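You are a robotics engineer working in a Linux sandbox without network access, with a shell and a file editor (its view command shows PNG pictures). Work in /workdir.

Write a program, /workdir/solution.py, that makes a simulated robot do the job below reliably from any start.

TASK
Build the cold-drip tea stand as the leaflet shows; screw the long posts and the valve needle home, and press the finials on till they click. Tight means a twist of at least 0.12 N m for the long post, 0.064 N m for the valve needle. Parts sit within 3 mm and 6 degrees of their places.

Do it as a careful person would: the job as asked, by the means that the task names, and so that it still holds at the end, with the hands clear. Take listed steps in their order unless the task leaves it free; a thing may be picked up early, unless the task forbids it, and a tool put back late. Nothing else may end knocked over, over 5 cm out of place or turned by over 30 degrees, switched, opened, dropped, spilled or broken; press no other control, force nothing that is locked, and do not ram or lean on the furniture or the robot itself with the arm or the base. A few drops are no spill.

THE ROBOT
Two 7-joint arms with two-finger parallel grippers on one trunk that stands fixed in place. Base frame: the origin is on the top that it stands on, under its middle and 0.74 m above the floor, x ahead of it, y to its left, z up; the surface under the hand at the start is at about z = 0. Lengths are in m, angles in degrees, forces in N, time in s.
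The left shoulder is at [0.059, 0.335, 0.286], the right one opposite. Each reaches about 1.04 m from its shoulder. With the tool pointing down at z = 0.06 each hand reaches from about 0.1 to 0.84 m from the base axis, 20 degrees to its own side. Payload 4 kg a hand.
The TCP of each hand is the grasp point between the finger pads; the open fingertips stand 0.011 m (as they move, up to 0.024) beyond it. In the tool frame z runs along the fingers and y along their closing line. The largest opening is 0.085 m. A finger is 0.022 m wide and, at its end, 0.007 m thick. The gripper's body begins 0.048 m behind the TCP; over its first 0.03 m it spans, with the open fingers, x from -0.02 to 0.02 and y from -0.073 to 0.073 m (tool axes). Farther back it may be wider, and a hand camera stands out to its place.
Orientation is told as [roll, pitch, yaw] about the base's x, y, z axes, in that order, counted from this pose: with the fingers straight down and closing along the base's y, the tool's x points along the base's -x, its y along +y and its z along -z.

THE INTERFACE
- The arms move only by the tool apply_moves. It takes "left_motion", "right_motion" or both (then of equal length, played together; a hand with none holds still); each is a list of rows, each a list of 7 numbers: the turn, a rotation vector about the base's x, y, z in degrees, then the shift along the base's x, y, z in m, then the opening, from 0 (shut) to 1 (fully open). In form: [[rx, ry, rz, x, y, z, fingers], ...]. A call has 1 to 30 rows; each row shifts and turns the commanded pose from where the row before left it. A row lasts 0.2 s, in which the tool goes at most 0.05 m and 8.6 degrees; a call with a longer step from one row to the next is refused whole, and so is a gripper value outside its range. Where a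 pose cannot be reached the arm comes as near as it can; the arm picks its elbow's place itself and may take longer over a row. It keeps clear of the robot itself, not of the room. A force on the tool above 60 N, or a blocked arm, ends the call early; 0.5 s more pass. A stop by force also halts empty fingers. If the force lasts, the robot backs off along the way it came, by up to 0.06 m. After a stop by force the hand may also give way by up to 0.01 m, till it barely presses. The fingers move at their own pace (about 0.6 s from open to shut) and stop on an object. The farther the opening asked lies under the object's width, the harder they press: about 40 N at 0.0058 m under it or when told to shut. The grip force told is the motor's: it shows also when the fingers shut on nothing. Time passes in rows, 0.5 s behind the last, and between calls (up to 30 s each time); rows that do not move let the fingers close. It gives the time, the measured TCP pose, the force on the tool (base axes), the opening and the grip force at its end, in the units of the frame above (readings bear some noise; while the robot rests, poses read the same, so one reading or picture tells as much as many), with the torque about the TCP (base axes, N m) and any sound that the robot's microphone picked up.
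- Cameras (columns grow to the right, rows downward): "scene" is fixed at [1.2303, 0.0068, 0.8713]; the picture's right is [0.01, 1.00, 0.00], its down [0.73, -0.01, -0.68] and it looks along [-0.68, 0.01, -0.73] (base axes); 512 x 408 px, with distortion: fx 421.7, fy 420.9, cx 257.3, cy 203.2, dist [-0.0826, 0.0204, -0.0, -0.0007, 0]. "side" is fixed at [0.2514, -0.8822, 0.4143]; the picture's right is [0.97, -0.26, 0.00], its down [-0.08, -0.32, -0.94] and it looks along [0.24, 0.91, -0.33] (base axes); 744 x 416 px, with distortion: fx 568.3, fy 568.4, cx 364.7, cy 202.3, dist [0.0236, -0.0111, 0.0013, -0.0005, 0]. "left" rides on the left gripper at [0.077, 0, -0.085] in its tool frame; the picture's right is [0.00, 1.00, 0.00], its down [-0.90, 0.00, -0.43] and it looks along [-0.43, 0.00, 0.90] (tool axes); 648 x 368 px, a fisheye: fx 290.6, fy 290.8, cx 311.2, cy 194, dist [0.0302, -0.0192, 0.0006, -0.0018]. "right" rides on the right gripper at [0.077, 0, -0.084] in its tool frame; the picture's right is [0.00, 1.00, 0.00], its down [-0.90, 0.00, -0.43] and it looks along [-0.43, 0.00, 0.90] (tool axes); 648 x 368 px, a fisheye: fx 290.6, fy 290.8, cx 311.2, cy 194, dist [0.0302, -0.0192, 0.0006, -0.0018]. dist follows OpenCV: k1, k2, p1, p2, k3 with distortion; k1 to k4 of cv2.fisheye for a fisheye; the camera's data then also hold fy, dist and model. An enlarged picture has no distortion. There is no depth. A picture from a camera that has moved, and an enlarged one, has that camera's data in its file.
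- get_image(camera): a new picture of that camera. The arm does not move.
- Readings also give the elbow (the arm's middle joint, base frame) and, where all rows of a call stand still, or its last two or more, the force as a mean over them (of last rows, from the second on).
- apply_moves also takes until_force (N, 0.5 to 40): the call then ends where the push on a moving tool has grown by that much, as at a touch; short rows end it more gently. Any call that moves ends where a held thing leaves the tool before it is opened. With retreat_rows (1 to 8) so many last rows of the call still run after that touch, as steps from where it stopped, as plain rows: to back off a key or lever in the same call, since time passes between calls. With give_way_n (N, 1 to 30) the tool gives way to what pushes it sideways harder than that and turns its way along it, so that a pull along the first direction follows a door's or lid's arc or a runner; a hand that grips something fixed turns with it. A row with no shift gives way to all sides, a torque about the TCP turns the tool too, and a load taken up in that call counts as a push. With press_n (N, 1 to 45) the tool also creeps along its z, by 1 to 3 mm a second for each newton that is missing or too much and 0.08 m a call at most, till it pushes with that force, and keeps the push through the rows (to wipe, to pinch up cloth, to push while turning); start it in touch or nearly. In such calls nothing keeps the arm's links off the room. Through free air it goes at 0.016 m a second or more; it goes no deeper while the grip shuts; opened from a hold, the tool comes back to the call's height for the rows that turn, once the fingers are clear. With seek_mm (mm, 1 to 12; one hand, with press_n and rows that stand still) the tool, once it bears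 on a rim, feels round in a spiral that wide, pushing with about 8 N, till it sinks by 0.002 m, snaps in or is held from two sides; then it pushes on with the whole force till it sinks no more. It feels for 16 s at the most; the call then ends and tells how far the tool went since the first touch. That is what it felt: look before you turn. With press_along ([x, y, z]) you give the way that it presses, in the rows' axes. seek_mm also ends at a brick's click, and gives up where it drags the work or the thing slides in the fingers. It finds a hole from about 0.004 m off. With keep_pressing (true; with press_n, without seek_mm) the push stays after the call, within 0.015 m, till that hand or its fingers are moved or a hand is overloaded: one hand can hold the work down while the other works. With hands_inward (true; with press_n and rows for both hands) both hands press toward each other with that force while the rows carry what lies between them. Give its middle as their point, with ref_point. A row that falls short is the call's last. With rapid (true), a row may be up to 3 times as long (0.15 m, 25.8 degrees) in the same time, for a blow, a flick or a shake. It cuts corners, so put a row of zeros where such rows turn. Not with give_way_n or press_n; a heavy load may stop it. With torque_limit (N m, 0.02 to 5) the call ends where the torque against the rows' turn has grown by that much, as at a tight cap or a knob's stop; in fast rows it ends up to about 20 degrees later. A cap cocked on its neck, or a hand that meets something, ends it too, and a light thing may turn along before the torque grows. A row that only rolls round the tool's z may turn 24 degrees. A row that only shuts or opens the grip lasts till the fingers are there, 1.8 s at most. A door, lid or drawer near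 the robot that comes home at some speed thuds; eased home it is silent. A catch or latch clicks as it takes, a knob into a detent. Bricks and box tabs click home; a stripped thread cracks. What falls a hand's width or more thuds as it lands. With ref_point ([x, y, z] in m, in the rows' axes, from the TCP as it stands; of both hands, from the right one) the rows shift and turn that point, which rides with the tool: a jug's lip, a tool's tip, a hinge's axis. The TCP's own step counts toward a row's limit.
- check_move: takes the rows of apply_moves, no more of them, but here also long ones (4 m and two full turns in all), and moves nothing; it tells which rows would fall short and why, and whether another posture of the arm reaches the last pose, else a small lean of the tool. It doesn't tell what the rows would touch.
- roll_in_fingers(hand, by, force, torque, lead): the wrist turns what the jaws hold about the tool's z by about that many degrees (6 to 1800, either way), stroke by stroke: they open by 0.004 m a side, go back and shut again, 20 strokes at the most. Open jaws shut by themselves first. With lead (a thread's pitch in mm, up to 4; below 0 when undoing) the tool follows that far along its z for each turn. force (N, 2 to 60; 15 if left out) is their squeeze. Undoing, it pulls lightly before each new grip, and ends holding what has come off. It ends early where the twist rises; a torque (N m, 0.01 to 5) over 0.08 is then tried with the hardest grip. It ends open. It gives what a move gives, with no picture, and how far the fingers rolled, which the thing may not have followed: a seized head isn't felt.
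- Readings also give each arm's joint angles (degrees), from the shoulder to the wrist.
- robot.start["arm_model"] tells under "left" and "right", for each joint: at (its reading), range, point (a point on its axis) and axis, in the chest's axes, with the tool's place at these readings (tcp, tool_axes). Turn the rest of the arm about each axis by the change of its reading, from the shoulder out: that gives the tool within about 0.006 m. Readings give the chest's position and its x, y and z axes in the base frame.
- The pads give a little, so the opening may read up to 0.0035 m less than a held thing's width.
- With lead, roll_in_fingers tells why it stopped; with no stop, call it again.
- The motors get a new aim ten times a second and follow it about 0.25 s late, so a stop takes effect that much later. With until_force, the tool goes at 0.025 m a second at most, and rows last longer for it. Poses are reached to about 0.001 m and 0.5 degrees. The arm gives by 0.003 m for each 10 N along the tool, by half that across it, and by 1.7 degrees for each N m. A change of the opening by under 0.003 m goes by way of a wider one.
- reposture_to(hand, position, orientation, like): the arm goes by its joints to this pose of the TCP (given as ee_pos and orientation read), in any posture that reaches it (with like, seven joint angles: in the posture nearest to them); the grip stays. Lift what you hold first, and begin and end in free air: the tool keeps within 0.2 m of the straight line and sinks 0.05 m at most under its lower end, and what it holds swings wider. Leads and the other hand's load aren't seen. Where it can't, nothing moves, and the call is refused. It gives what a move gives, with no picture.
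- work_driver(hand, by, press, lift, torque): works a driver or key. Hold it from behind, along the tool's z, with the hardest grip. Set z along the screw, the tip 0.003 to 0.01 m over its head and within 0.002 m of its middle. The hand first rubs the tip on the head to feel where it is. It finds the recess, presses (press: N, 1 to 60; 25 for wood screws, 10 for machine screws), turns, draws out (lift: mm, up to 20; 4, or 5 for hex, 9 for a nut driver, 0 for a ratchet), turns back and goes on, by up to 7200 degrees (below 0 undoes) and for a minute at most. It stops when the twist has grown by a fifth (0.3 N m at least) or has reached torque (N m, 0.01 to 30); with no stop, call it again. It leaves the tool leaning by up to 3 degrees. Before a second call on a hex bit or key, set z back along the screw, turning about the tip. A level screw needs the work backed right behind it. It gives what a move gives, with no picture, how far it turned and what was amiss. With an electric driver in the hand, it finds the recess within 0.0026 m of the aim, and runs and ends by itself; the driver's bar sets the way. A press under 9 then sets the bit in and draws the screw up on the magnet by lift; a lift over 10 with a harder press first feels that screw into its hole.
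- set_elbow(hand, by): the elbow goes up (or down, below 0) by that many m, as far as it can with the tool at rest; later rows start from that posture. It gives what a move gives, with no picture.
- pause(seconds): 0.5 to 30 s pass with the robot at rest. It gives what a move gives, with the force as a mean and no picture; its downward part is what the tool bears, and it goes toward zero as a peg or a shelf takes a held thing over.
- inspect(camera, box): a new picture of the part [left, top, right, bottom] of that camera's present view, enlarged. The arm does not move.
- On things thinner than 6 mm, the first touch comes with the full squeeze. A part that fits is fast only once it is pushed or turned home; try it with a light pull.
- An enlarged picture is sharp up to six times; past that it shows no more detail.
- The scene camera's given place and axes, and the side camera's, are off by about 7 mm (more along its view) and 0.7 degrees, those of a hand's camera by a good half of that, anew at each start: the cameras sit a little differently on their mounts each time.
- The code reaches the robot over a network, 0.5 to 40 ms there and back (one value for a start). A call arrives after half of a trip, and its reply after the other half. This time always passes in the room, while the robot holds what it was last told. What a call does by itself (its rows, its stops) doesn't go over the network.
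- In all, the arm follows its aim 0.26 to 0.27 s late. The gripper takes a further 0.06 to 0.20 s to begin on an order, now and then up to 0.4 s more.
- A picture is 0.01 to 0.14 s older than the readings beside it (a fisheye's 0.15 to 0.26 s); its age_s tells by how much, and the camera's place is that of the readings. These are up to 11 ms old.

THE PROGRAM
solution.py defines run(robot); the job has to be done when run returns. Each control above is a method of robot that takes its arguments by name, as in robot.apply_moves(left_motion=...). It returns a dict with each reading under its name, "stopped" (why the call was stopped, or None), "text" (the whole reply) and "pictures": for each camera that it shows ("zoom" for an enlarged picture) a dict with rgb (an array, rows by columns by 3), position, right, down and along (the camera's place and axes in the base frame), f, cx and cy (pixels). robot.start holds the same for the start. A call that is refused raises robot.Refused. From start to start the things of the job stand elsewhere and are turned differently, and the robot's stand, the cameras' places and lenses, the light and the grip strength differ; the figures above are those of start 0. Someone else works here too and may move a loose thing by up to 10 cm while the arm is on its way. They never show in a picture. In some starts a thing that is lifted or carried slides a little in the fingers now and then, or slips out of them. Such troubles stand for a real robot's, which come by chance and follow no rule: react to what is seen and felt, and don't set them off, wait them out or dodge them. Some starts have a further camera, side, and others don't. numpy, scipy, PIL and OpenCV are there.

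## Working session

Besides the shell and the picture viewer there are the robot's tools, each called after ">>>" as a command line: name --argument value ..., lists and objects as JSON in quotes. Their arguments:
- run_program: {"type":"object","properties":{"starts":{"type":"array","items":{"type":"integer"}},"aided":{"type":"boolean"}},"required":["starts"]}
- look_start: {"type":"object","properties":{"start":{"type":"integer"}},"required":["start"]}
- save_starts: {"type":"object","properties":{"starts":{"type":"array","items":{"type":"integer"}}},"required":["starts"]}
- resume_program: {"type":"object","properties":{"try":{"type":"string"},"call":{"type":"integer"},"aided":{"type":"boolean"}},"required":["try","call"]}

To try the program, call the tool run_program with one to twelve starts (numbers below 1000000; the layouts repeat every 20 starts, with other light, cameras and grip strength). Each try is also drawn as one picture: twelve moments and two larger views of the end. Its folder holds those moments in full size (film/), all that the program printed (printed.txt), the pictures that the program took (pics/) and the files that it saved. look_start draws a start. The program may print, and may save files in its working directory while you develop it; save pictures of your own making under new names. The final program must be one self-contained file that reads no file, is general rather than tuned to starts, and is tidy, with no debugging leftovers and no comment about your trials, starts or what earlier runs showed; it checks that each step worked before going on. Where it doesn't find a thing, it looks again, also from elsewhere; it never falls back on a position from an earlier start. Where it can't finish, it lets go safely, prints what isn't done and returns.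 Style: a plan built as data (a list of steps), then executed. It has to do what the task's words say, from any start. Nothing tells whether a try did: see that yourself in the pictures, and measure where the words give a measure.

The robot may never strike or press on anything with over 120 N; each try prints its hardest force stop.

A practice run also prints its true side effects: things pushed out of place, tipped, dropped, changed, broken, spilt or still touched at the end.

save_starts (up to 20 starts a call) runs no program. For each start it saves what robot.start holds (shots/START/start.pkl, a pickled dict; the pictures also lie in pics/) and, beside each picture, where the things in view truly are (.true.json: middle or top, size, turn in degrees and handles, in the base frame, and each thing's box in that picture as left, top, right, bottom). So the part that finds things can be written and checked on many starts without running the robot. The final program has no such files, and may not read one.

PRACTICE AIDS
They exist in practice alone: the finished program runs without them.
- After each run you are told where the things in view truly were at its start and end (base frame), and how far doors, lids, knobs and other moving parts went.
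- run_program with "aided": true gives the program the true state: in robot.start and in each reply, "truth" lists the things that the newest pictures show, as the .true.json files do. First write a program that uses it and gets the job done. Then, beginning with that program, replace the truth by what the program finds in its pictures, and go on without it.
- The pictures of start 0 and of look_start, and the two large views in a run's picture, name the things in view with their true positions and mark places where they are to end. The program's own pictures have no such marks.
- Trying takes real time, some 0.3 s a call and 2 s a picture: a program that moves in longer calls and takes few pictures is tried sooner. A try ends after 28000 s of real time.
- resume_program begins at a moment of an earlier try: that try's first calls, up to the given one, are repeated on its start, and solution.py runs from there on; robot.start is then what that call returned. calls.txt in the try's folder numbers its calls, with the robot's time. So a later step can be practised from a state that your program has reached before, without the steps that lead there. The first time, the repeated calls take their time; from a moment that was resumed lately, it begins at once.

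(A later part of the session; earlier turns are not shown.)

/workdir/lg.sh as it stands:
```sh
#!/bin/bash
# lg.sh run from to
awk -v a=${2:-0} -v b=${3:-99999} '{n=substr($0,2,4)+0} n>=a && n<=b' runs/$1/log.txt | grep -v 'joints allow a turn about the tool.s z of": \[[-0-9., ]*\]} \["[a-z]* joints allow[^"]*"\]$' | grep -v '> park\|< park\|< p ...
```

>>> run_program --starts '[160,162,166,168,172,174,176,177,178,163]'

```text
start 160: the program ran to its end; ended at 1096 s after 597 calls; force stops 0; side effects: none; picture: runs/020_start160/film.png
truly, at the start (base frame, m): stand plinth middle [0.484, 0.053, 0.024], turned 45.0 degrees; cork coaster middle [0.803, 0.095, 0.016], turned 104.0 degrees; white beaker middle [0.549, -0.103, 0.042], turned 164.0 degrees; stand shelf middle [0.371, -0.18, 0.025], turned 45.0 degrees; short post middle [0.173, -0.102, 0.054], turned 109.0 degrees; stand shelf middle [0.433, -0.243, 0.025], turned 45.0 degrees; short post middle [0.419, 0.131, 0.054], turned 158.0 degrees; green dripper middle [0.555, 0.209, 0.035], turned 45.0 degrees; leaf strainer middle [0.795, 0.308, 0.023], turned 106.0 degrees; red spreader middle [0.673, 0.055, 0.022], turned -132.0 degrees; water tank middle [0.658, 0.209, 0.048], turned -144.0 degrees; tank lid middle [0.724, 0.386, 0.008], turned 56.0 degrees; long post middle [0.202, -0.131, 0.07], turned 45.0 degrees; brass finial middle [0.132, -0.158, 0.01], turned 173.0 degrees; long post middle [0.251, -0.081, 0.07], turned 45.0 degrees; brass finial middle [0.256, -0.181, 0.02], turned -144.0 degrees
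truly, at the end (base frame, m): stand plinth middle [0.489, 0.051, 0.024], turned 43.0 degrees; cork coaster middle [0.489, 0.052, 0.032], turned 157.0 degrees; white beaker middle [0.489, 0.051, 0.07], turned 100.0 degrees; stand shelf middle [0.489, 0.05, 0.211], turned 43.0 degrees; short post middle [0.544, 0.102, 0.18], turned 111.0 degrees; stand shelf middle [0.488, 0.051, 0.131], turned 44.0 degrees; short post middle [0.434, -0.001, 0.18], turned 156.0 degrees; green dripper middle [0.489, 0.05, 0.137], turned 50.0 degrees; leaf strainer middle [0.489, 0.051, 0.149], turned 73.0 degrees; red spreader middle [0.489, 0.052, 0.177], turned -136.0 degrees; water tank middle [0.489, 0.051, 0.245], turned -147.0 degrees; tank lid middle [0.489, 0.051, 0.284], turned 47.0 degrees; long post middle [0.434, -0.001, 0.086], turned 91.0 degrees; brass finial middle [0.544, 0.102, 0.226], turned 176.0 degrees; long post middle [0.543, 0.102, 0.086], turned 45.0 degrees; brass finial middle [0.434, -0.001, 0.226], turned -135.0 degrees
[184] coaster: it slipped out of the fingers
[382] shelf: it does not go in
[443] finial: the fingers did not close on it
[594] The stand is built.
clock 1096 calls 597 cpu 100 mem 172

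start 162: the program ran to its end; ended at 1058 s after 559 calls; force stops 0; side effects: none; picture: runs/020_start162/film.png
truly, at the start (base frame, m): stand plinth middle [0.514, 0.103, 0.024], turned 134.0 degrees; cork coaster middle [0.825, 0.085, 0.016], turned -123.0 degrees; white beaker middle [0.698, 0.063, 0.042], turned -129.0 degrees; stand shelf middle [0.385, -0.174, 0.025], turned 45.0 degrees; short post middle [0.287, -0.184, 0.054], turned 27.0 degrees; stand shelf middle [0.447, -0.236, 0.025], turned 45.0 degrees; short post middle [0.387, 0.018, 0.054], turned -171.0 degrees; green dripper middle [0.6, 0.281, 0.035], turned -64.0 degrees; leaf strainer middle [0.648, 0.41, 0.023], turned 107.0 degrees; red spreader middle [0.778, 0.342, 0.012], turned -73.0 degrees; water tank middle [0.523, -0.091, 0.048], turned -63.0 degrees; tank lid middle [0.699, -0.054, 0.017], turned -121.0 degrees; long post middle [0.215, -0.125, 0.07], turned 45.0 degrees; brass finial middle [0.325, 0.029, 0.02], turned 36.0 degrees; long post middle [0.264, -0.076, 0.07], turned 45.0 degrees; brass finial middle [0.585, -0.046, 0.02], turned -80.0 degrees
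truly, at the end (base frame, m): stand plinth middle [0.515, 0.102, 0.024], turned 133.0 degrees; cork coaster middle [0.514, 0.101, 0.032], turned -149.0 degrees; white beaker middle [0.514, 0.101, 0.07], turned 120.0 degrees; stand shelf middle [0.515, 0.102, 0.131], turned -47.0 degrees; short post middle [0.566, 0.048, 0.18], turned 34.0 degrees; stand shelf middle [0.514, 0.103, 0.211], turned 133.0 degrees; short post middle [0.463, 0.157, 0.18], turned -171.0 degrees; green dripper middle [0.517, 0.101, 0.137], turned -57.0 degrees; leaf strainer middle [0.516, 0.101, 0.149], turned 103.0 degrees; red spreader middle [0.517, 0.101, 0.177], turned -81.0 degrees; water tank middle [0.515, 0.104, 0.245], turned -71.0 degrees; tank lid middle [0.515, 0.104, 0.284], turned -32.0 degrees; long post middle [0.566, 0.048, 0.086], turned 55.0 degrees; brass finial middle [0.463, 0.157, 0.226], turned 38.0 degrees; long post middle [0.463, 0.156, 0.086], turned 47.0 degrees; brass finial middle [0.566, 0.048, 0.226], turned -92.0 degrees
[415] finial: there is no way to its place
[415] finial: there is no way to its place
[557] The stand is built.
clock 1058 calls 559 cpu 100 mem 170

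start 166: the program ran to its end; ended at 1428 s after 794 calls; force stops 0; side effects: none; picture: runs/020_start166/film.png
truly, at the start (base frame, m): stand plinth middle [0.513, 0.166, 0.024], turned -143.0 degrees; cork coaster middle [0.721, 0.158, 0.016], turned -134.0 degrees; white beaker middle [0.516, -0.105, 0.042], turned -110.0 degrees; stand shelf middle [0.371, -0.18, 0.025], turned 45.0 degrees; short post middle [0.247, -0.311, 0.011], turned -46.0 degrees; stand shelf middle [0.433, -0.243, 0.025], turned 45.0 degrees; short post middle [0.105, -0.072, 0.011], turned -136.0 degrees; green dripper middle [0.626, 0.405, 0.025], turned 94.0 degrees; leaf strainer middle [0.68, 0.053, 0.033], turned 169.0 degrees; red spreader middle [0.573, 0.343, 0.012], turned -121.0 degrees; water tank middle [0.892, 0.266, 0.027], turned 131.0 degrees; tank lid middle [0.737, -0.011, 0.017], turned -34.0 degrees; long post middle [0.202, -0.131, 0.07], turned 45.0 degrees; brass finial middle [0.328, -0.064, 0.02], turned 30.0 degrees; long post middle [0.251, -0.081, 0.07], turned 45.0 degrees; brass finial middle [0.397, -0.072, 0.02], turned 119.0 degrees
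truly, at the end (base frame, m): stand plinth middle [0.514, 0.166, 0.024], turned -142.0 degrees; cork coaster middle [0.514, 0.167, 0.032], turned -149.0 degrees; white beaker middle [0.514, 0.167, 0.07], turned -110.0 degrees; stand shelf middle [0.514, 0.166, 0.131], turned 37.0 degrees; short post middle [0.574, 0.212, 0.18], turned -178.0 degrees; stand shelf middle [0.514, 0.166, 0.211], turned 37.0 degrees; short post middle [0.455, 0.121, 0.18], turned 160.0 degrees; green dripper middle [0.514, 0.168, 0.137], turned 92.0 degrees; leaf strainer middle [0.515, 0.167, 0.149], turned -88.0 degrees; red spreader middle [0.516, 0.167, 0.177], turned -126.0 degrees; water tank middle [0.515, 0.166, 0.245], turned 82.0 degrees; tank lid middle [0.516, 0.166, 0.284], turned 4.0 degrees; long post middle [0.455, 0.12, 0.086], turned 108.0 degrees; brass finial middle [0.455, 0.121, 0.226], turned 37.0 degrees; long post middle [0.574, 0.212, 0.086], turned 51.0 degrees; brass finial middle [0.574, 0.212, 0.226], turned 117.0 degrees
[311] strainer: it slipped out of the fingers
[607] finial: the fingers met something
[792] The stand is built.
clock 1428 calls 794 cpu 137 mem 190

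start 168: the program ran to its end; ended at 961 s after 521 calls; force stops 0; side effects: none; picture: runs/020_start168/film.png
truly, at the start (base frame, m): stand plinth middle [0.489, 0.104, 0.024], turned -95.0 degrees; cork coaster middle [0.636, 0.087, 0.016], turned -12.0 degrees; white beaker middle [0.649, 0.005, 0.042], turned 109.0 degrees; stand shelf middle [0.54, -0.165, 0.025], turned 90.0 degrees; short post middle [0.345, -0.191, 0.054], turned 161.0 degrees; stand shelf middle [0.628, -0.165, 0.025], turned 90.0 degrees; short post middle [0.46, -0.048, 0.054], turned -53.0 degrees; green dripper middle [0.391, 0.278, 0.035], turned 4.0 degrees; leaf strainer middle [0.466, 0.437, 0.033], turned 72.0 degrees; red spreader middle [0.309, 0.353, 0.012], turned -9.0 degrees; water tank middle [0.515, 0.276, 0.048], turned 86.0 degrees; tank lid middle [0.654, 0.239, 0.018], turned 116.0 degrees; long post middle [0.385, -0.25, 0.07], turned 90.0 degrees; brass finial middle [0.367, 0.048, 0.02], turned 152.0 degrees; long post middle [0.385, -0.18, 0.07], turned 90.0 degrees; brass finial middle [0.321, -0.276, 0.014], turned 71.0 degrees
truly, at the end (base frame, m): stand plinth middle [0.49, 0.104, 0.024], turned -95.0 degrees; cork coaster middle [0.491, 0.105, 0.032], turned -37.0 degrees; white beaker middle [0.49, 0.105, 0.07], turned 130.0 degrees; stand shelf middle [0.491, 0.103, 0.131], turned -95.0 degrees; short post middle [0.497, 0.179, 0.18], turned 154.0 degrees; stand shelf middle [0.491, 0.104, 0.211], turned -95.0 degrees; short post middle [0.484, 0.029, 0.18], turned -65.0 degrees; green dripper middle [0.492, 0.102, 0.137], turned 10.0 degrees; leaf strainer middle [0.494, 0.102, 0.149], turned 77.0 degrees;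 red spreader middle [0.493, 0.102, 0.177], turned -2.0 degrees; water tank middle [0.492, 0.103, 0.245], turned 67.0 degrees; tank lid middle [0.492, 0.102, 0.284], turned 116.0 degrees; long post middle [0.484, 0.029, 0.086], turned 104.0 degrees; brass finial middle [0.497, 0.179, 0.226], turned 147.0 degrees; long post middle [0.497, 0.179, 0.086], turned 90.0 degrees; brass finial middle [0.484, 0.029, 0.226], turned 158.0 degrees
[484] lid: there is no way to its place
[484] lid: there is no way to its place
[518] The stand is built.
clock 961 calls 521 cpu 87 mem 166

start 172: the program ran to its end; ended at 886 s after 488 calls; force stops 0; side effects: none; picture: runs/020_start172/film.png
truly, at the start (base frame, m): stand plinth middle [0.455, 0.03, 0.024], turned 90.0 degrees; cork coaster middle [0.562, 0.084, 0.016], turned -155.0 degrees; white beaker middle [0.674, -0.071, 0.042], turned 164.0 degrees; stand shelf middle [0.54, -0.215, 0.025], turned 90.0 degrees; short post middle [0.338, -0.281, 0.054], turned -100.0 degrees; stand shelf middle [0.628, -0.215, 0.025], turned 90.0 degrees; short post middle [0.689, -0.171, 0.044], turned 137.0 degrees; green dripper middle [0.302, 0.376, 0.025], turned -99.0 degrees; leaf strainer middle [0.64, 0.193, 0.033], turned -104.0 degrees; red spreader middle [0.416, 0.186, 0.022], turned -80.0 degrees; water tank middle [0.534, 0.444, 0.038], turned 61.0 degrees; tank lid middle [0.389, 0.322, 0.018], turned -61.0 degrees; long post middle [0.385, -0.3, 0.07], turned 90.0 degrees; brass finial middle [0.687, -0.285, 0.01], turned -49.0 degrees; long post middle [0.385, -0.23, 0.07], turned 90.0 degrees; brass finial middle [0.444, -0.315, 0.02], turned -144.0 degrees
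truly, at the end (base frame, m): stand plinth middle [0.455, 0.03, 0.024], turned 90.0 degrees; cork coaster middle [0.455, 0.03, 0.032], turned -123.0 degrees; white beaker middle [0.455, 0.03, 0.07], turned 114.0 degrees; stand shelf middle [0.455, 0.029, 0.131], turned -90.0 degrees; short post middle [0.456, 0.104, 0.18], turned -103.0 degrees; stand shelf middle [0.455, 0.03, 0.211], turned -90.0 degrees; short post middle [0.455, -0.046, 0.18], turned 142.0 degrees; green dripper middle [0.455, 0.029, 0.137], turned -95.0 degrees; leaf strainer middle [0.456, 0.029, 0.149], turned -99.0 degrees; red spreader middle [0.455, 0.029, 0.177], turned -80.0 degrees; water tank middle [0.456, 0.029, 0.245], turned 52.0 degrees; tank lid middle [0.456, 0.029, 0.284], turned -77.0 degrees; long post middle [0.455, -0.045, 0.086], turned 93.0 degrees; brass finial middle [0.456, 0.104, 0.226], turned -42.0 degrees; long post middle [0.456, 0.105, 0.086], turned 105.0 degrees; brass finial middle [0.455, -0.046, 0.226], turned -145.0 degrees
[485] The stand is built.
clock 886 calls 488 cpu 58 mem 165

start 174: the program ran to its end; ended at 970 s after 541 calls; force stops 0; side effects: none; picture: runs/020_start174/film.png
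truly, at the start (base frame, m): stand plinth middle [0.477, 0.032, 0.024], turned -143.0 degrees; cork coaster middle [0.704, 0.006, 0.016], turned 143.0 degrees; white beaker middle [0.615, 0.133, 0.042], turned 120.0 degrees; stand shelf middle [0.371, -0.18, 0.025], turned 45.0 degrees; short post middle [0.141, -0.079, 0.044], turned 87.0 degrees; stand shelf middle [0.433, -0.243, 0.025], turned 45.0 degrees; short post middle [0.496, -0.274, 0.044], turned -173.0 degrees; green dripper middle [0.733, 0.28, 0.035], turned -145.0 degrees; leaf strainer middle [0.783, 0.096, 0.033], turned 123.0 degrees; red spreader middle [0.647, 0.354, 0.022], turned 42.0 degrees; water tank middle [0.554, 0.256, 0.048], turned 56.0 degrees; tank lid middle [0.859, 0.179, 0.018], turned 98.0 degrees; long post middle [0.202, -0.131, 0.07], turned 45.0 degrees; brass finial middle [0.221, -0.056, 0.02], turned 30.0 degrees; long post middle [0.251, -0.081, 0.07], turned 45.0 degrees; brass finial middle [0.42, 0.154, 0.02], turned -47.0 degrees
truly, at the end (base frame, m): stand plinth middle [0.477, 0.032, 0.024], turned -143.0 degrees; cork coaster middle [0.477, 0.032, 0.032], turned 161.0 degrees; white beaker middle [0.478, 0.033, 0.07], turned 132.0 degrees; stand shelf middle [0.477, 0.032, 0.131], turned 37.0 degrees; short post middle [0.537, 0.077, 0.18], turned 74.0 degrees; stand shelf middle [0.477, 0.032, 0.211], turned 37.0 degrees; short post middle [0.418, -0.014, 0.18], turned -177.0 degrees; green dripper middle [0.478, 0.032, 0.137], turned -145.0 degrees; leaf strainer middle [0.477, 0.032, 0.149], turned 125.0 degrees; red spreader middle [0.478, 0.032, 0.177], turned 36.0 degrees; water tank middle [0.477, 0.033, 0.245], turned 63.0 degrees; tank lid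 middle [0.478, 0.032, 0.284], turned 84.0 degrees; long post middle [0.418, -0.014, 0.086], turned 52.0 degrees; brass finial middle [0.418, -0.014, 0.226], turned 60.0 degrees; long post middle [0.537, 0.077, 0.086], turned 60.0 degrees; brass finial middle [0.537, 0.077, 0.226], turned -52.0 degrees
[253] strainer: the fingers did not close on it
[538] The stand is built.
clock 970 calls 541 cpu 63 mem 172

start 176: the program ran to its end; ended at 975 s after 542 calls; force stops 0; side effects: none; picture: runs/020_start176/film.png
truly, at the start (base frame, m): stand plinth middle [0.494, 0.061, 0.024], turned 45.0 degrees; cork coaster middle [0.625, -0.018, 0.016], turned -37.0 degrees; white beaker middle [0.568, -0.131, 0.042], turned -85.0 degrees; stand shelf middle [0.38, -0.171, 0.025], turned 45.0 degrees; short post middle [0.163, -0.17, 0.044], turned 132.0 degrees; stand shelf middle [0.442, -0.234, 0.025], turned 45.0 degrees; short post middle [0.275, -0.15, 0.054], turned 51.0 degrees; green dripper middle [0.551, 0.222, 0.035], turned -2.0 degrees; leaf strainer middle [0.634, 0.344, 0.033], turned -140.0 degrees; red spreader middle [0.862, 0.163, 0.022], turned -40.0 degrees; water tank middle [0.705, 0.301, 0.048], turned -65.0 degrees; tank lid middle [0.807, 0.064, 0.018], turned -175.0 degrees; long post middle [0.21, -0.121, 0.07], turned 45.0 degrees; brass finial middle [0.258, -0.01, 0.02], turned 41.0 degrees; long post middle [0.26, -0.072, 0.07], turned 45.0 degrees; brass finial middle [0.348, 0.053, 0.02], turned -30.0 degrees
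truly, at the end (base frame, m): stand plinth middle [0.496, 0.06, 0.024], turned 44.0 degrees; cork coaster middle [0.496, 0.06, 0.032], turned -51.0 degrees; white beaker middle [0.496, 0.061, 0.07], turned -82.0 degrees; stand shelf middle [0.496, 0.061, 0.131], turned 44.0 degrees; short post middle [0.549, 0.113, 0.18], turned 126.0 degrees; stand shelf middle [0.495, 0.061, 0.211], turned 44.0 degrees; short post middle [0.442, 0.008, 0.18], turned 56.0 degrees; green dripper middle [0.496, 0.061, 0.137], turned 3.0 degrees; leaf strainer middle [0.496, 0.061, 0.149], turned -135.0 degrees; red spreader middle [0.496, 0.062, 0.177], turned -37.0 degrees; water tank middle [0.495, 0.061, 0.245], turned -68.0 degrees; tank lid middle [0.495, 0.06, 0.284], turned 180.0 degrees; long post middle [0.442, 0.008, 0.086], turned 58.0 degrees; brass finial middle [0.442, 0.008, 0.226], turned 38.0 degrees; long post middle [0.549, 0.113, 0.086], turned 46.0 degrees; brass finial middle [0.549, 0.113, 0.226], turned -3.0 degrees
[200] beaker: the fingers did not close on it
[539] The stand is built.
clock 975 calls 542 cpu 81 mem 175

start 177: the program ran to its end; ended at 967 s after 545 calls; force stops 0; side effects: none; picture: runs/020_start177/film.png
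truly, at the start (base frame, m): stand plinth middle [0.484, 0.053, 0.024], turned 45.0 degrees; cork coaster middle [0.678, 0.045, 0.016], turned 114.0 degrees; white beaker middle [0.599, 0.237, 0.042], turned 53.0 degrees; stand shelf middle [0.371, -0.18, 0.025], turned 45.0 degrees; short post middle [0.387, 0.118, 0.054], turned -172.0 degrees; stand shelf middle [0.433, -0.243, 0.025], turned 45.0 degrees; short post middle [0.388, -0.067, 0.054], turned -84.0 degrees; green dripper middle [0.556, 0.364, 0.025], turned 159.0 degrees; leaf strainer middle [0.625, -0.04, 0.033], turned -142.0 degrees; red spreader middle [0.779, 0.344, 0.012], turned -24.0 degrees; water tank middle [0.475, 0.182, 0.048], turned 45.0 degrees; tank lid middle [0.824, 0.284, 0.008], turned -43.0 degrees; long post middle [0.202, -0.131, 0.07], turned 45.0 degrees; brass finial middle [0.32, 0.019, 0.02], turned 122.0 degrees; long post middle [0.251, -0.081, 0.07], turned 45.0 degrees; brass finial middle [0.275, -0.054, 0.02], turned -55.0 degrees
truly, at the end (base frame, m): stand plinth middle [0.483, 0.053, 0.024], turned 45.0 degrees; cork coaster middle [0.484, 0.053, 0.032], turned 102.0 degrees; white beaker middle [0.484, 0.054, 0.07], turned 67.0 degrees; stand shelf middle [0.483, 0.052, 0.131], turned 45.0 degrees; short post middle [0.537, 0.105, 0.18], turned -179.0 degrees; stand shelf middle [0.483, 0.052, 0.211], turned 44.0 degrees; short post middle [0.429, 0.0, 0.18], turned -93.0 degrees; green dripper middle [0.483, 0.052, 0.137], turned 159.0 degrees; leaf strainer middle [0.484, 0.051, 0.149], turned -138.0 degrees; red spreader middle [0.484, 0.05, 0.177], turned -34.0 degrees; water tank middle [0.483, 0.052, 0.245], turned 28.0 degrees; tank lid middle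 [0.483, 0.052, 0.284], turned -44.0 degrees; long post middle [0.43, 0.0, 0.086], turned 45.0 degrees; brass finial middle [0.429, 0.0, 0.226], turned 130.0 degrees; long post middle [0.537, 0.105, 0.086], turned 45.0 degrees; brass finial middle [0.537, 0.105, 0.226], turned -62.0 degrees
[180] coaster: the fingers did not close on it
[542] The stand is built.
clock 967 calls 545 cpu 79 mem 170

start 178: the program ran to its end; ended at 763 s after 387 calls; force stops 0; side effects: none; picture: runs/020_start178/film.png
truly, at the start (base frame, m): stand plinth middle [0.464, 0.051, 0.024], turned -133.0 degrees; cork coaster middle [0.741, 0.034, 0.016], turned 17.0 degrees; white beaker middle [0.547, 0.195, 0.042], turned 5.0 degrees; stand shelf middle [0.381, -0.179, 0.025], turned 46.0 degrees; short post middle [0.208, 0.003, 0.011], turned 47.0 degrees; stand shelf middle [0.444, -0.24, 0.025], turned 46.0 degrees; short post middle [0.157, -0.175, 0.044], turned 95.0 degrees; green dripper middle [0.831, 0.197, 0.035], turned -159.0 degrees; leaf strainer middle [0.617, 0.4, 0.023], turned 133.0 degrees; red spreader middle [0.724, 0.34, 0.022], turned 127.0 degrees; water tank middle [0.601, 0.283, 0.048], turned -95.0 degrees; tank lid middle [0.614, 0.009, 0.018], turned -135.0 degrees; long post middle [0.21, -0.133, 0.07], turned 46.0 degrees; brass finial middle [0.171, -0.107, 0.02], turned -95.0 degrees; long post middle [0.258, -0.082, 0.07], turned 46.0 degrees; brass finial middle [0.328, -0.004, 0.02], turned -118.0 degrees
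truly, at the end (base frame, m): stand plinth middle [0.466, 0.05, 0.024], turned -132.0 degrees; cork coaster middle [0.467, 0.05, 0.032], turned 39.0 degrees; white beaker middle [0.467, 0.051, 0.07], turned 35.0 degrees; stand shelf middle [0.466, 0.05, 0.131], turned 48.0 degrees; short post middle [0.36, -0.053, 0.054], turned -67.0 degrees; stand shelf middle [0.444, -0.24, 0.025], turned 46.0 degrees; short post middle [0.517, 0.106, 0.18], turned 90.0 degrees; green dripper middle [0.466, 0.05, 0.137], turned -166.0 degrees; leaf strainer middle [0.467, 0.051, 0.149], turned 133.0 degrees; red spreader middle [0.466, 0.05, 0.177], turned 123.0 degrees; water tank middle [0.601, 0.283, 0.048], turned -95.0 degrees; tank lid middle [0.615, 0.009, 0.018], turned -135.0 degrees; long post middle [0.415, -0.005, 0.086], turned 46.0 degrees; brass finial middle [0.171, -0.107, 0.02], turned -95.0 degrees; long post middle [0.516, 0.106, 0.086], turned 50.0 degrees; brass finial middle [0.328, -0.004, 0.02], turned -118.0 degrees
[263] shelf: it does not go in
[380] short post: the right arm finds no way home
[381] short post: the right arm finds no way home
[382] short post: the right arm finds no way home
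[383] short post: the right arm finds no way home
[384] short post: the right arm finds no way home
[385] short post: the right arm finds no way home
[386] short post: the right arm finds no way home
[386] Not done: short post, shelf, finial, finial, tank, needle, lid
[387] right hand: the right arm finds no way home
clock 764 calls 387 cpu 107 mem 170

start 163: the program ran to its end; ended at 963 s after 507 calls; force stops 0; side effects: none; picture: runs/020_start163/film.png
truly, at the start (base frame, m): stand plinth middle [0.403, 0.027, 0.024], turned 36.0 degrees; cork coaster middle [0.742, 0.151, 0.016], turned 135.0 degrees; white beaker middle [0.48, -0.08, 0.042], turned -165.0 degrees; stand shelf middle [0.371, -0.18, 0.025], turned 45.0 degrees; short post middle [0.158, -0.076, 0.044], turned 111.0 degrees; stand shelf middle [0.433, -0.243, 0.025], turned 45.0 degrees; short post middle [0.626, -0.139, 0.044], turned 169.0 degrees; green dripper middle [0.815, 0.281, 0.029], turned -152.0 degrees; leaf strainer middle [0.577, 0.358, 0.023], turned 9.0 degrees; red spreader middle [0.687, 0.262, 0.022], turned 30.0 degrees; water tank middle [0.82, 0.105, 0.048], turned -162.0 degrees; tank lid middle [0.769, 0.354, 0.008], turned 24.0 degrees; long post middle [0.202, -0.131, 0.07], turned 45.0 degrees; brass finial middle [0.272, -0.17, 0.02], turned 81.0 degrees; long post middle [0.251, -0.081, 0.07], turned 45.0 degrees; brass finial middle [0.511, -0.011, 0.02], turned 59.0 degrees
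truly, at the end (base frame, m): stand plinth middle [0.403, 0.026, 0.024], turned 36.0 degrees; cork coaster middle [0.404, 0.026, 0.032], turned 111.0 degrees; white beaker middle [0.405, 0.026, 0.07], turned -169.0 degrees; stand shelf middle [0.403, 0.027, 0.131], turned 36.0 degrees; short post middle [0.464, 0.07, 0.18], turned 92.0 degrees; stand shelf middle [0.404, 0.027, 0.211], turned 36.0 degrees; short post middle [0.342, -0.017, 0.18], turned 167.0 degrees; green dripper middle [0.403, 0.027, 0.137], turned -162.0 degrees; leaf strainer middle [0.403, 0.027, 0.149], turned 10.0 degrees; red spreader middle [0.404, 0.027, 0.177], turned 32.0 degrees; water tank middle [0.405, 0.028, 0.245], turned 177.0 degrees; tank lid middle [0.405, 0.029, 0.284], turned 13.0 degrees; long post middle [0.342, -0.017, 0.086], turned 44.0 degrees; brass finial middle [0.342, -0.017, 0.226], turned 78.0 degrees; long post middle [0.464, 0.07, 0.086], turned 45.0 degrees; brass finial middle [0.464, 0.07, 0.226], turned 68.0 degrees
[169] coaster: the left arm finds no way home
[170] coaster: the left arm finds no way home
[171] coaster: the left arm finds no way home
[504] The stand is built.
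clock 963 calls 507 cpu 90 mem 176
```

```bash
cd /workdir; W=230 ./lg.sh 020_start178 355 390 | head -90
```

```text
[ 355 635.3] apply L n13 d[47.9 6. 15.2] -> [218. 17.1 141.8] [ -0.1 -25. -121.9] w34.2 g0 F[-0.6 -0.1 -0.7] Tz-0.01 
[ 356 635.3] look left [209. 3. 11.] r85 dist212 f701
[ 358 642.5] apply L n30 d[ 34.8 148.5 98.7] -> [251.4 165.3 239.7] [-19.5 8.5 43.8] w34.2 g0 F[-0.5 0.7 0.1] Tz0.02 
[ 359 646.2] apply L n16 d[ -72.3 -132.1 -44.3] -> [181.7 32.8 195.8] [ -0.2 -25. -46.8] w34.2 g0 F[-0.2 0.1 0. ] Tz-0.01 
[ 360 646.2] look left [209. 3. 11.] r85 dist270 f905
[ 360 646.2] < study = None cpu1.2
[ 360 646.2] found short post(239.7,-27.0,10.9 z=(-0.730,0.684,0.009) h106.3)s0.85 tilt90
[ 360 646.2] < choose_grasp [short post(239.7,-27.0,10.9 z=(-0.730,0.684,0.009) h106.3)s0.85] list7 list24 0.025 = None
[ 360 646.2] > reposition short post(239.7,-27.0,10.9 z=(-0.730,0.684,0.009) h106.3)s0.85
[ 360 646.2] < choose_grasp [short post(239.7,-27.0,10.9 z=(-0.730,0.684,0.009) h106.3)s0.85] list15 list192 0.040 = [right,short post(239.7,-27.0,10.9 z=(-0.730,0.684,0.009) h106.3)s0.85,Grasp(t-70 o40 held(56.8,0.0,39.0 z=(-0.94
[ 360 646.2] > pick right short post(239.7,-27.0,10.9 z=(-0.730,0.684,0.009) h106.3)s0.85 Grasp(t-70 o40 held(56.8,0.0,39.0 z=(-0.940,0.000,-0.342) h180.0))
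[ 362 661.1] apply L n30 d[257.6 371.2 173. ] -> [438.5 404.2 369.1] [ 1.7 2.5 168.5] w34.2 g0 F[-1. -0.4 -0.2] Tz0.01 
[ 363 662.6] apply L n5 d[34.3 49.5 23.1] -> [471.6 454.3 394.3] [ 0. 0.2 -163.2] w34.2 g0 F[-0.3 -1. 0.3] Tz0.03 
[ 365 667.3] apply R n20 d[-280.8 473. -298.1] -> [192.1 20.1 97.3] [ 0.2 19.2 136.8] w40.5 g0 F[0.2 0. 0.1] Tz0.03 
[ 366 667.3] look right [208. 3. 11.] r65 dist190 f931
[ 366 667.3] fit confirm q0.99 d [0. 0.3 0.3] rot [-0.2 -0.4 0.2]
[ 366 667.3] < confirm right short post(239.7,-27.0,10.9 z=(-0.730,0.684,0.009) h106.3)s0.85 = True
[ 367 669.2] apply R n6 d[ -0.2 1.2 -25.2] {'until_force': 4.0} -> [192.5 21.7 69.3] [ 0.2 20. 136.7] w40.5 g0 F[ 0.1 -0.2 0.8] Tz0.01 
[ 368 671.5] apply R n9 d[ -0.9 -1.2 -40.5] {'until_force': 4.0} -> [191.7 19.3 28.3] [ 0.2 19.9 136.7] w40.5 g0 F[-0.1 0. -0.2] Tz0.04 
[ 369 672.7] apply R n2 d[0. 0. 0.] -> [191.9 19.5 28.3] [ 0.2 19.9 137. ] w22.1 g41 F[ 0.2 0.8 -0.4] Tz0.01 
[ 370 675.5] apply R n11 d[ 0. 0. 65.] -> [191.5 21.6 93.4] [ 0.2 19.9 137. ] w22.1 g40 F[ 0.2 0.1 -0.8] Tz0.00 
[ 370 675.5] > set_down right list192
[ 372 682.6] apply R n30 d[176.6 -80.7 122.4] -> [368.4 -59.8 216.6] [ 26.6 -64. -58.7] w21.4 g41 F[-1.5 -0.3 -0.8] Tz-0.02 
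[ 373 684.5] apply R n7 d[ 12.3 -5.6 -100. ] -> [378.7 -64.4 116.2] [ 0.4 -70.2 -29.8] w21.4 g40 F[ 0.4 -0.4 -0.1] Tz0.02 
[ 374 684.5] look right [360. -55. 73.] r110 dist83 f324
[ 374 684.5] fit trial q0.99 d [ 0.2 0.1 -0. ] rot [ 0.2 -0.2 0.1]
[ 374 684.5] held (56.0,0.2,38.7 z=(-0.940,-0.004,-0.343) h-179.3)
[ 374 684.5] < hover right list192 0.040 = [(360.0,-55.0,10.0 h-30.0),view374]
[ 375 686.9] apply R n9 d[-34.7 20.1 0. ] {'until_force': 4.0} -> [344.3 -44.3 115.4] [ 0.5 -70.3 -29.8] w21.4 g41 F[ 0.1 -0.2 0.1] Tz0.01 
[ 376 688.9] apply R n7 d[ 0. 0. -32.] {'until_force': 4.0} -> [345.6 -44.4 82.4] [ -0.4 -69.9 -29. ] w21.4 g41 F[ 0.8 -0.6 -1. ] Tz0.01 
[ 377 690.5] apply R n10 d[ 0. 0. -20.] {'until_force': 3} -> [344.5 -45.4 76.6] [ -0.4 -69.9 -29.1] w21.4 g41 F[-0.6 -0.5 1.6] Tz-0.02 STOP  6 (right hand)
[ 378 692.0] apply R n2 d[-0.6 1.1 0.1] -> [345. -44.5 76.7] [ -0.4 -69.9 -29.1] w33.1 g0 F[ 0.7 -0.3 -0.3] Tz-0.04 
[ 379 694.1] apply R n8 d[ 0. 0. 64.9] -> [343.9 -44.8 142.4] [ -0.3 -69.9 -29.1] w33.1 g0 F[-0.8 0. 0. ] Tz0.04 
[ 379 694.1] < set_down = None
[ 379 694.1] < reposition = None cpu8.5
[ 379 694.1] < choose_grasp [short post(359.4,-53.9,10.0 h-30.0)s0.85] list7 list24 0.025 = [left,short post(359.4,-53.9,10.0 h-30.0)s0.85,Grasp(t10 o40 held(-9.8,0.0,66.3 z=(0.174,0.000,-0.985) h180.0))] cpu1.0
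[ 379 694.1] > pick left short post(359.4,-53.9,10.0 h-30.0)s0.85 Grasp(t10 o40 held(-9.8,0.0,66.3 z=(0.174,0.000,-0.985) h180.0))
[ 380 700.4] apply R n10 d[ 0. 0. 50.] {'until_force': 4.0} -> [345.1 -44. 193.8] [ -0.3 -69.8 -29.2] w33.1 g0 F[ 0.2 -0.5 0. ] Tz0.02 
[ 380 700.4] SAY short post: the right arm finds no way home
[ 380 700.4] > fetch job(st0 m0 t0)
[ 380 700.4] < choose_grasp [short post(359.4,-53.9,10.0 h-30.0)s0.85] list7 list24 0.025 = [left,short post(359.4,-53.9,10.0 h-30.0)s0.85,Grasp(t10 o40 held(-9.8,0.0,66.3 z=(0.174,0.000,-0.985) h180.0))] cpu1.0
[ 380 700.4] > pick left short post(359.4,-53.9,10.0 h-30.0)s0.85 Grasp(t10 o40 held(-9.8,0.0,66.3 z=(0.174,0.000,-0.985) h180.0))
[ 381 709.0] apply R n10 d[ 0. 0. 50.] {'until_force': 4.0} -> [344.4 -44.4 242.8] [ -0.2 -69.8 -29.3] w33.1 g0 F[-0.9 0.1 0.2] Tz0.01 
[ 381 709.0] SAY short post: the right arm finds no way home
[ 381 709.0] > fetch job(st0 m0 t0)
[ 381 709.0] < choose_grasp [short post(359.4,-53.9,10.0 h-30.0)s0.85] list7 list24 0.025 = [left,short post(359.4,-53.9,10.0 h-30.0)s0.85,Grasp(t10 o40 held(-9.8,0.0,66.3 z=(0.174,0.000,-0.985) h180.0))]
[ 381 709.0] > pick left short post(359.4,-53.9,10.0 h-30.0)s0.85 Grasp(t10 o40 held(-9.8,0.0,66.3 z=(0.174,0.000,-0.985) h180.0))
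[ 382 716.5] apply R n10 d[ 0. 0. 50.] {'until_force': 4.0} -> [344.5 -44.4 291.9] [ -0.3 -69.8 -29.2] w33.1 g0 F[-0.1 -0.5 -0.7] Tz0.01 
[ 382 716.5] SAY short post: the right arm finds no way home
[ 382 716.5] > fetch job(st0 m0 t0)
[ 382 716.5] < choose_grasp [short post(359.4,-53.9,10.0 h-30.0)s0.85] list7 list24 0.025 = [left,short post(359.4,-53.9,10.0 h-30.0)s0.85,Grasp(t10 o40 held(-9.8,0.0,66.3 z=(0.174,0.000,-0.985) h180.0))] cpu1.2
[ 382 716.5] > pick left short post(359.4,-53.9,10.0 h-30.0)s0.85 Grasp(t10 o40 held(-9.8,0.0,66.3 z=(0.174,0.000,-0.985) h180.0))
[ 383 725.6] apply R n10 d[ 0. 0. 50.] {'until_force': 4.0} -> [344.9 -42.6 343.9] [ -0.2 -69.8 -29.2] w33.1 g0 F[-0.2 -0.6 -0.3] Tz0.01 
[ 383 725.6] SAY short post: the right arm finds no way home
[ 383 725.6] > fetch job(st0 m0 t0)
[ 383 725.6] < choose_grasp [short post(359.4,-53.9,10.0 h-30.0)s0.85] list7 list24 0.025 = [left,short post(359.4,-53.9,10.0 h-30.0)s0.85,Grasp(t10 o40 held(-9.8,0.0,66.3 z=(0.174,0.000,-0.985) h180.0))] cpu1.2
[ 383 725.6] > pick left short post(359.4,-53.9,10.0 h-30.0)s0.85 Grasp(t10 o40 held(-9.8,0.0,66.3 z=(0.174,0.000,-0.985) h180.0))
[ 384 735.2] apply R n10 d[ 0. 0. 50.] {'until_force': 4.0} -> [344. -44.6 393.2] [ -0.3 -69.9 -29.2] w33.1 g0 F[ 0.9 0.8 -0.1] Tz0.02 
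[ 384 735.2] SAY short post: the right arm finds no way home
[ 384 735.2] > fetch job(st0 m0 t0)
[ 384 735.2] < choose_grasp [short post(359.4,-53.9,10.0 h-30.0)s0.85] list7 list24 0.025 = [left,short post(359.4,-53.9,10.0 h-30.0)s0.85,Grasp(t10 o40 held(-9.8,0.0,66.3 z=(0.174,0.000,-0.985) h180.0))] cpu1.1
[ 384 735.2] > pick left short post(359.4,-53.9,10.0 h-30.0)s0.85 Grasp(t10 o40 held(-9.8,0.0,66.3 z=(0.174,0.000,-0.985) h180.0))
[ 385 745.0] apply R n10 d[ 0. 0. 50.] {'until_force': 4.0} -> [343.8 -44.1 442.8] [ -0.3 -69.8 -29.2] w33.1 g0 F[1.1 0.1 0. ] Tz0.00 
[ 385 745.0] SAY short post: the right arm finds no way home
[ 385 745.0] > fetch job(st0 m0 t0)
[ 385 745.0] < choose_grasp [short post(359.4,-53.9,10.0 h-30.0)s0.85] list7 list24 0.025 = [left,short post(359.4,-53.9,10.0 h-30.0)s0.85,Grasp(t10 o40 held(-9.8,0.0,66.3 z=(0.174,0.000,-0.985) h180.0))] cpu1.2
[ 385 745.0] > pick left short post(359.4,-53.9,10.0 h-30.0)s0.85 Grasp(t10 o40 held(-9.8,0.0,66.3 z=(0.174,0.000,-0.985) h180.0))
[ 386 754.8] apply R n10 d[ 0. 0. 50.] {'until_force': 4.0} -> [344.5 -45.1 493. ] [ -0.2 -69.8 -29.3] w33.1 g0 F[-0.4 -0.2 0.7] Tz-0.01 
[ 386 754.8] SAY short post: the right arm finds no way home
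[ 386 754.8] < carry_out = False cpu55.6
[ 386 754.8] SAY Not done: short post, shelf, finial, finial, tank, needle, lid
[ 386 754.8] > finish 
[ 387 763.5] apply R n11 d[ 0. 0. 50.] {'until_force': 4.0} -> [345.3 -43.6 542.1] [ -0.2 -69.8 -29.2] w33.1 g0 F[ 0.6 -0.9 -0.4] Tz0.00 
[ 387 763.5] SAY right hand: the right arm finds no way home
[ 387 763.5] < finish = None cpu5.9
```

```bash
cd /workdir; W=230 ./lg.sh 020_start163 150 176 | head -70
```

```text
[ 150 306.8] apply L n2 d[ 1.1 -0. 2.7] -> [342.4 -16.8 120.2] [ 0. 0. 38.4] w34.2 g0 F[0.8 0.2 0. ] Tz-0.03 
[ 151 310.9] apply L n11 d[-1.1 -0.1 1.6] {'rapid': True} -> [341.7 -16.9 121.7] [ 0. 0.1 -106.1] w34.2 g0 F[-0.1 0.7 0. ] Tz0.02 
[ 152 312.0] apply L n2 d[0. 0. 0.] -> [342. -17. 121.9] [ 0. 0.1 -106.1] w21.3 g44 F[ 1.3 -0.1 0. ] Tz-0.03 
[ 153 318.8] apply L n30 d[0. 0. 0.] {'press_n': np.float64(10.0), 'torque_limit': 0.17} -> [342.3 -16.9 121.1] [ 0. 0.1 45.9] w21.3 g44 F[-1.9 1.4 8.3] Tz0.01 
[ 153 318.8] < twist 208 8 10.000 0.170 = [208.000,False]
[ 154 320.3] apply L n2 d[ 1. -0. 2.9] -> [343.3 -16.7 119.3] [ 0. 0.1 45.9] w33.2 g0 F[ 0.1 -0.3 0.9] Tz-0.02 
[ 155 324.3] apply L n11 d[-2. -0.2 2.5] {'rapid': True} -> [341.3 -17.4 122.4] [ 0.1 -0.1 -104.2] w33.2 g0 F[ 0.2 -0.4 -0.4] Tz-0.04 
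[ 156 325.6] apply L n2 d[0. 0. 0.] -> [341.8 -17.6 122.7] [ 0.2 -0.1 -104.2] w21.9 g44 F[ 2.9 -1. -0.1] Tz-0.01 
[ 157 332.5] apply L n30 d[0. 0. 0.] {'press_n': np.float64(10.0), 'torque_limit': 0.17} -> [342.5 -16.7 122. ] [ 0. -0.1 48. ] w21.9 g44 F[0.8 2.4 9.1] Tz0.00 
[ 157 332.5] < twist 208 8 10.000 0.170 = [207.801,False]
[ 158 333.4] apply L n2 d[1.2 0.2 3.2] -> [342.5 -16.6 120.6] [ 0. -0.1 48. ] w34.6 g0 F[0. 0.2 0.2] Tz-0.01 
[ 159 337.6] apply L n11 d[-1.2 -0.3 1.2] {'rapid': True} -> [341.1 -17.2 121.4] [ 0.2 0.1 -97.1] w34.6 g0 F[ 0.3 0.5 -0.8] Tz-0.04 
[ 160 338.9] apply L n2 d[0. 0. 0.] -> [341.7 -17.3 121.7] [ 0.4 0. -97.1] w21.6 g43 F[ 2.6 -0.9 -0.7] Tz0.01 
[ 161 345.4] apply L n30 d[0. 0. 0.] {'press_n': np.float64(10.0), 'torque_limit': 0.17} -> [341.9 -16.8 121.2] [ 0. 0. 75.8] w21.6 g44 F[0.5 0.3 1.7] Tz-0.15 STOP  29 (left hand): the torque grew by the amount asked; the commande
[ 161 345.4] < twist 208 8 10.000 0.170 = [187.100,True]
[ 162 346.6] apply L n2 d[0. 0. 0.] -> [341.9 -16.9 121.1] [ 0. 0. 76.3] w32.9 g0 F[-0.2 0.1 0. ] Tz-0.01 
[ 163 350.2] apply L n10 d[-0.6 0. 0.7] {'rapid': True} -> [341.2 -16.8 121.8] [ 0.1 0. -98. ] w32.9 g0 F[ 0. -0.3 0.2] Tz-0.03 
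[ 164 351.6] apply L n2 d[0. 0. 0.] -> [341.7 -16.8 122. ] [ 0.3 0. -98. ] w21.6 g44 F[ 1.8 -0.2 0.2] Tz0.00 
[ 165 353.3] apply L n30 d[0. 0. 0.] {'press_n': np.float64(10.0), 'torque_limit': 0.17} -> [342. -16.9 121.8] [ 0.1 -0.1 -99.2] w21.6 g44 F[1.6 0.3 0.5] Tz-0.18 STOP  6 (left hand): the torque grew by the amount asked; the comman
[ 165 353.3] < twist 208 3 10.000 0.170 = [1.199,True]
[ 165 353.3] < screw_home = None
[ 165 353.3] > check_fit job(st4 m0 t1436)
[ 166 354.4] apply L n2 d[0. 0. 0.] -> [341.9 -16.9 121.8] [ 0.1 -0.1 -99.2] w33.2 g0 F[-0.5 -0.6 0. ] Tz0.04 
[ 167 357.2] apply L n11 d[ 0. 0. 98.2] -> [341.7 -15.8 220.5] [ 0.2 -0.1 -99.2] w33.2 g0 F[ 0.4 0.2 -0.1] Tz0.01 
[ 168 357.2] look left [342. -16. 150.] r110 dist177 f453
[ 168 357.2] fit measure_stand q0.96 d [-0. -0.5 -0.1] rot [ 0. 0. -0.1]
[ 168 357.2] < measure_seat job(st4 m0 t1436) view168 (342.4,-16.3,30.0 h36.1) = (342.3,-16.7,26.0 h36.0)
[ 168 357.2] fit check_fit q0.95 d [-0.1 -0.7 -0. ] rot [-0. -0.1 -0. ]
[ 168 357.2] < check_fit = None cpu3.0
[ 168 357.2] < carry_out = True cpu4.1
[ 168 357.2] > carry_out coaster@0,16
[ 168 357.2] > fetch job(st0 m0 t0)
[ 168 357.2] < choose_grasp [coaster(743.6,150.8,10.0 h-0.1)s0.60] list7 list24 0.020 = [left,coaster(743.6,150.8,10.0 h-0.1)s0.60,Grasp(t0 o76 held(-0.5,0.0,25.3 z=(0.000,0.000,-1.000) h180.0))] cpu2.3
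[ 168 357.2] > pick left coaster(743.6,150.8,10.0 h-0.1)s0.60 Grasp(t0 o76 held(-0.5,0.0,25.3 z=(0.000,0.000,-1.000) h180.0))
[ 169 366.3] apply L n11 d[ 0. 0. 50.] {'until_force': 4.0} -> [342.2 -16.9 268.7] [ 0.1 -0.1 -99.2] w33.2 g0 F[-0.3 -1.3 -0.7] Tz0.02 
[ 169 366.3] SAY coaster: the left arm finds no way home
[ 169 366.3] > fetch job(st0 m0 t0)
[ 169 366.3] < choose_grasp [coaster(743.6,150.8,10.0 h-0.1)s0.60] list7 list24 0.020 = [left,coaster(743.6,150.8,10.0 h-0.1)s0.60,Grasp(t0 o76 held(-0.5,0.0,25.3 z=(0.000,0.000,-1.000) h180.0))] cpu2.2
[ 169 366.3] > pick left coaster(743.6,150.8,10.0 h-0.1)s0.60 Grasp(t0 o76 held(-0.5,0.0,25.3 z=(0.000,0.000,-1.000) h180.0))
[ 170 373.3] apply L n10 d[ 0. 0. 50.] {'until_force': 4.0} -> [341.6 -16.8 319.4] [ 0.2 -0.1 -99.1] w33.2 g0 F[ 0.4 -0.5 0. ] Tz0.01 
[ 170 373.3] SAY coaster: the left arm finds no way home
[ 170 373.3] > fetch job(st0 m0 t0)
[ 170 373.3] < choose_grasp [coaster(743.6,150.8,10.0 h-0.1)s0.60] list7 list24 0.020 = [left,coaster(743.6,150.8,10.0 h-0.1)s0.60,Grasp(t0 o76 held(-0.5,0.0,25.3 z=(0.000,0.000,-1.000) h180.0))] cpu2.2
[ 170 373.3] > pick left coaster(743.6,150.8,10.0 h-0.1)s0.60 Grasp(t0 o76 held(-0.5,0.0,25.3 z=(0.000,0.000,-1.000) h180.0))
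[ 171 380.1] apply L n10 d[ 0. 0. 50.] {'until_force': 4.0} -> [341.9 -16.7 369.1] [ 0.2 -0.1 -99.2] w33.2 g0 F[-0.6 -0.2 0.3] Tz0.01 
[ 171 380.1] SAY coaster: the left arm finds no way home
[ 171 380.1] > fetch job(st0 m0 t0)
[ 171 380.1] < choose_grasp [coaster(743.6,150.8,10.0 h-0.1)s0.60] list7 list24 0.020 = [left,coaster(743.6,150.8,10.0 h-0.1)s0.60,Grasp(t0 o76 held(-0.5,0.0,25.3 z=(0.000,0.000,-1.000) h180.0))] cpu2.2
[ 171 380.1] > pick left coaster(743.6,150.8,10.0 h-0.1)s0.60 Grasp(t0 o76 held(-0.5,0.0,25.3 z=(0.000,0.000,-1.000) h180.0))
[ 172 387.5] apply L n10 d[ 0. 0. 50.] {'until_force': 4.0} -> [341.9 -17. 418.1] [ 0.2 -0.1 -99.2] w33.2 g0 F[-0.1 -1. -0.2] Tz-0.02 
[ 174 390.9] apply L n14 d[129.6 471.3 -28.3] -> [472.8 454.4 389.5] [ 0. 0.1 -162.8] w33.2 g0 F[-0.7 0.1 -0.4] Tz0.03 
[ 175 394.5] repos L n1 d[0 0 0] -> [471.7 454.6 392. ] [ 0. -0.2 -162.8] w33.2 g0 F[-0.4 -0.3 -1.3] Tz-0.01 
```

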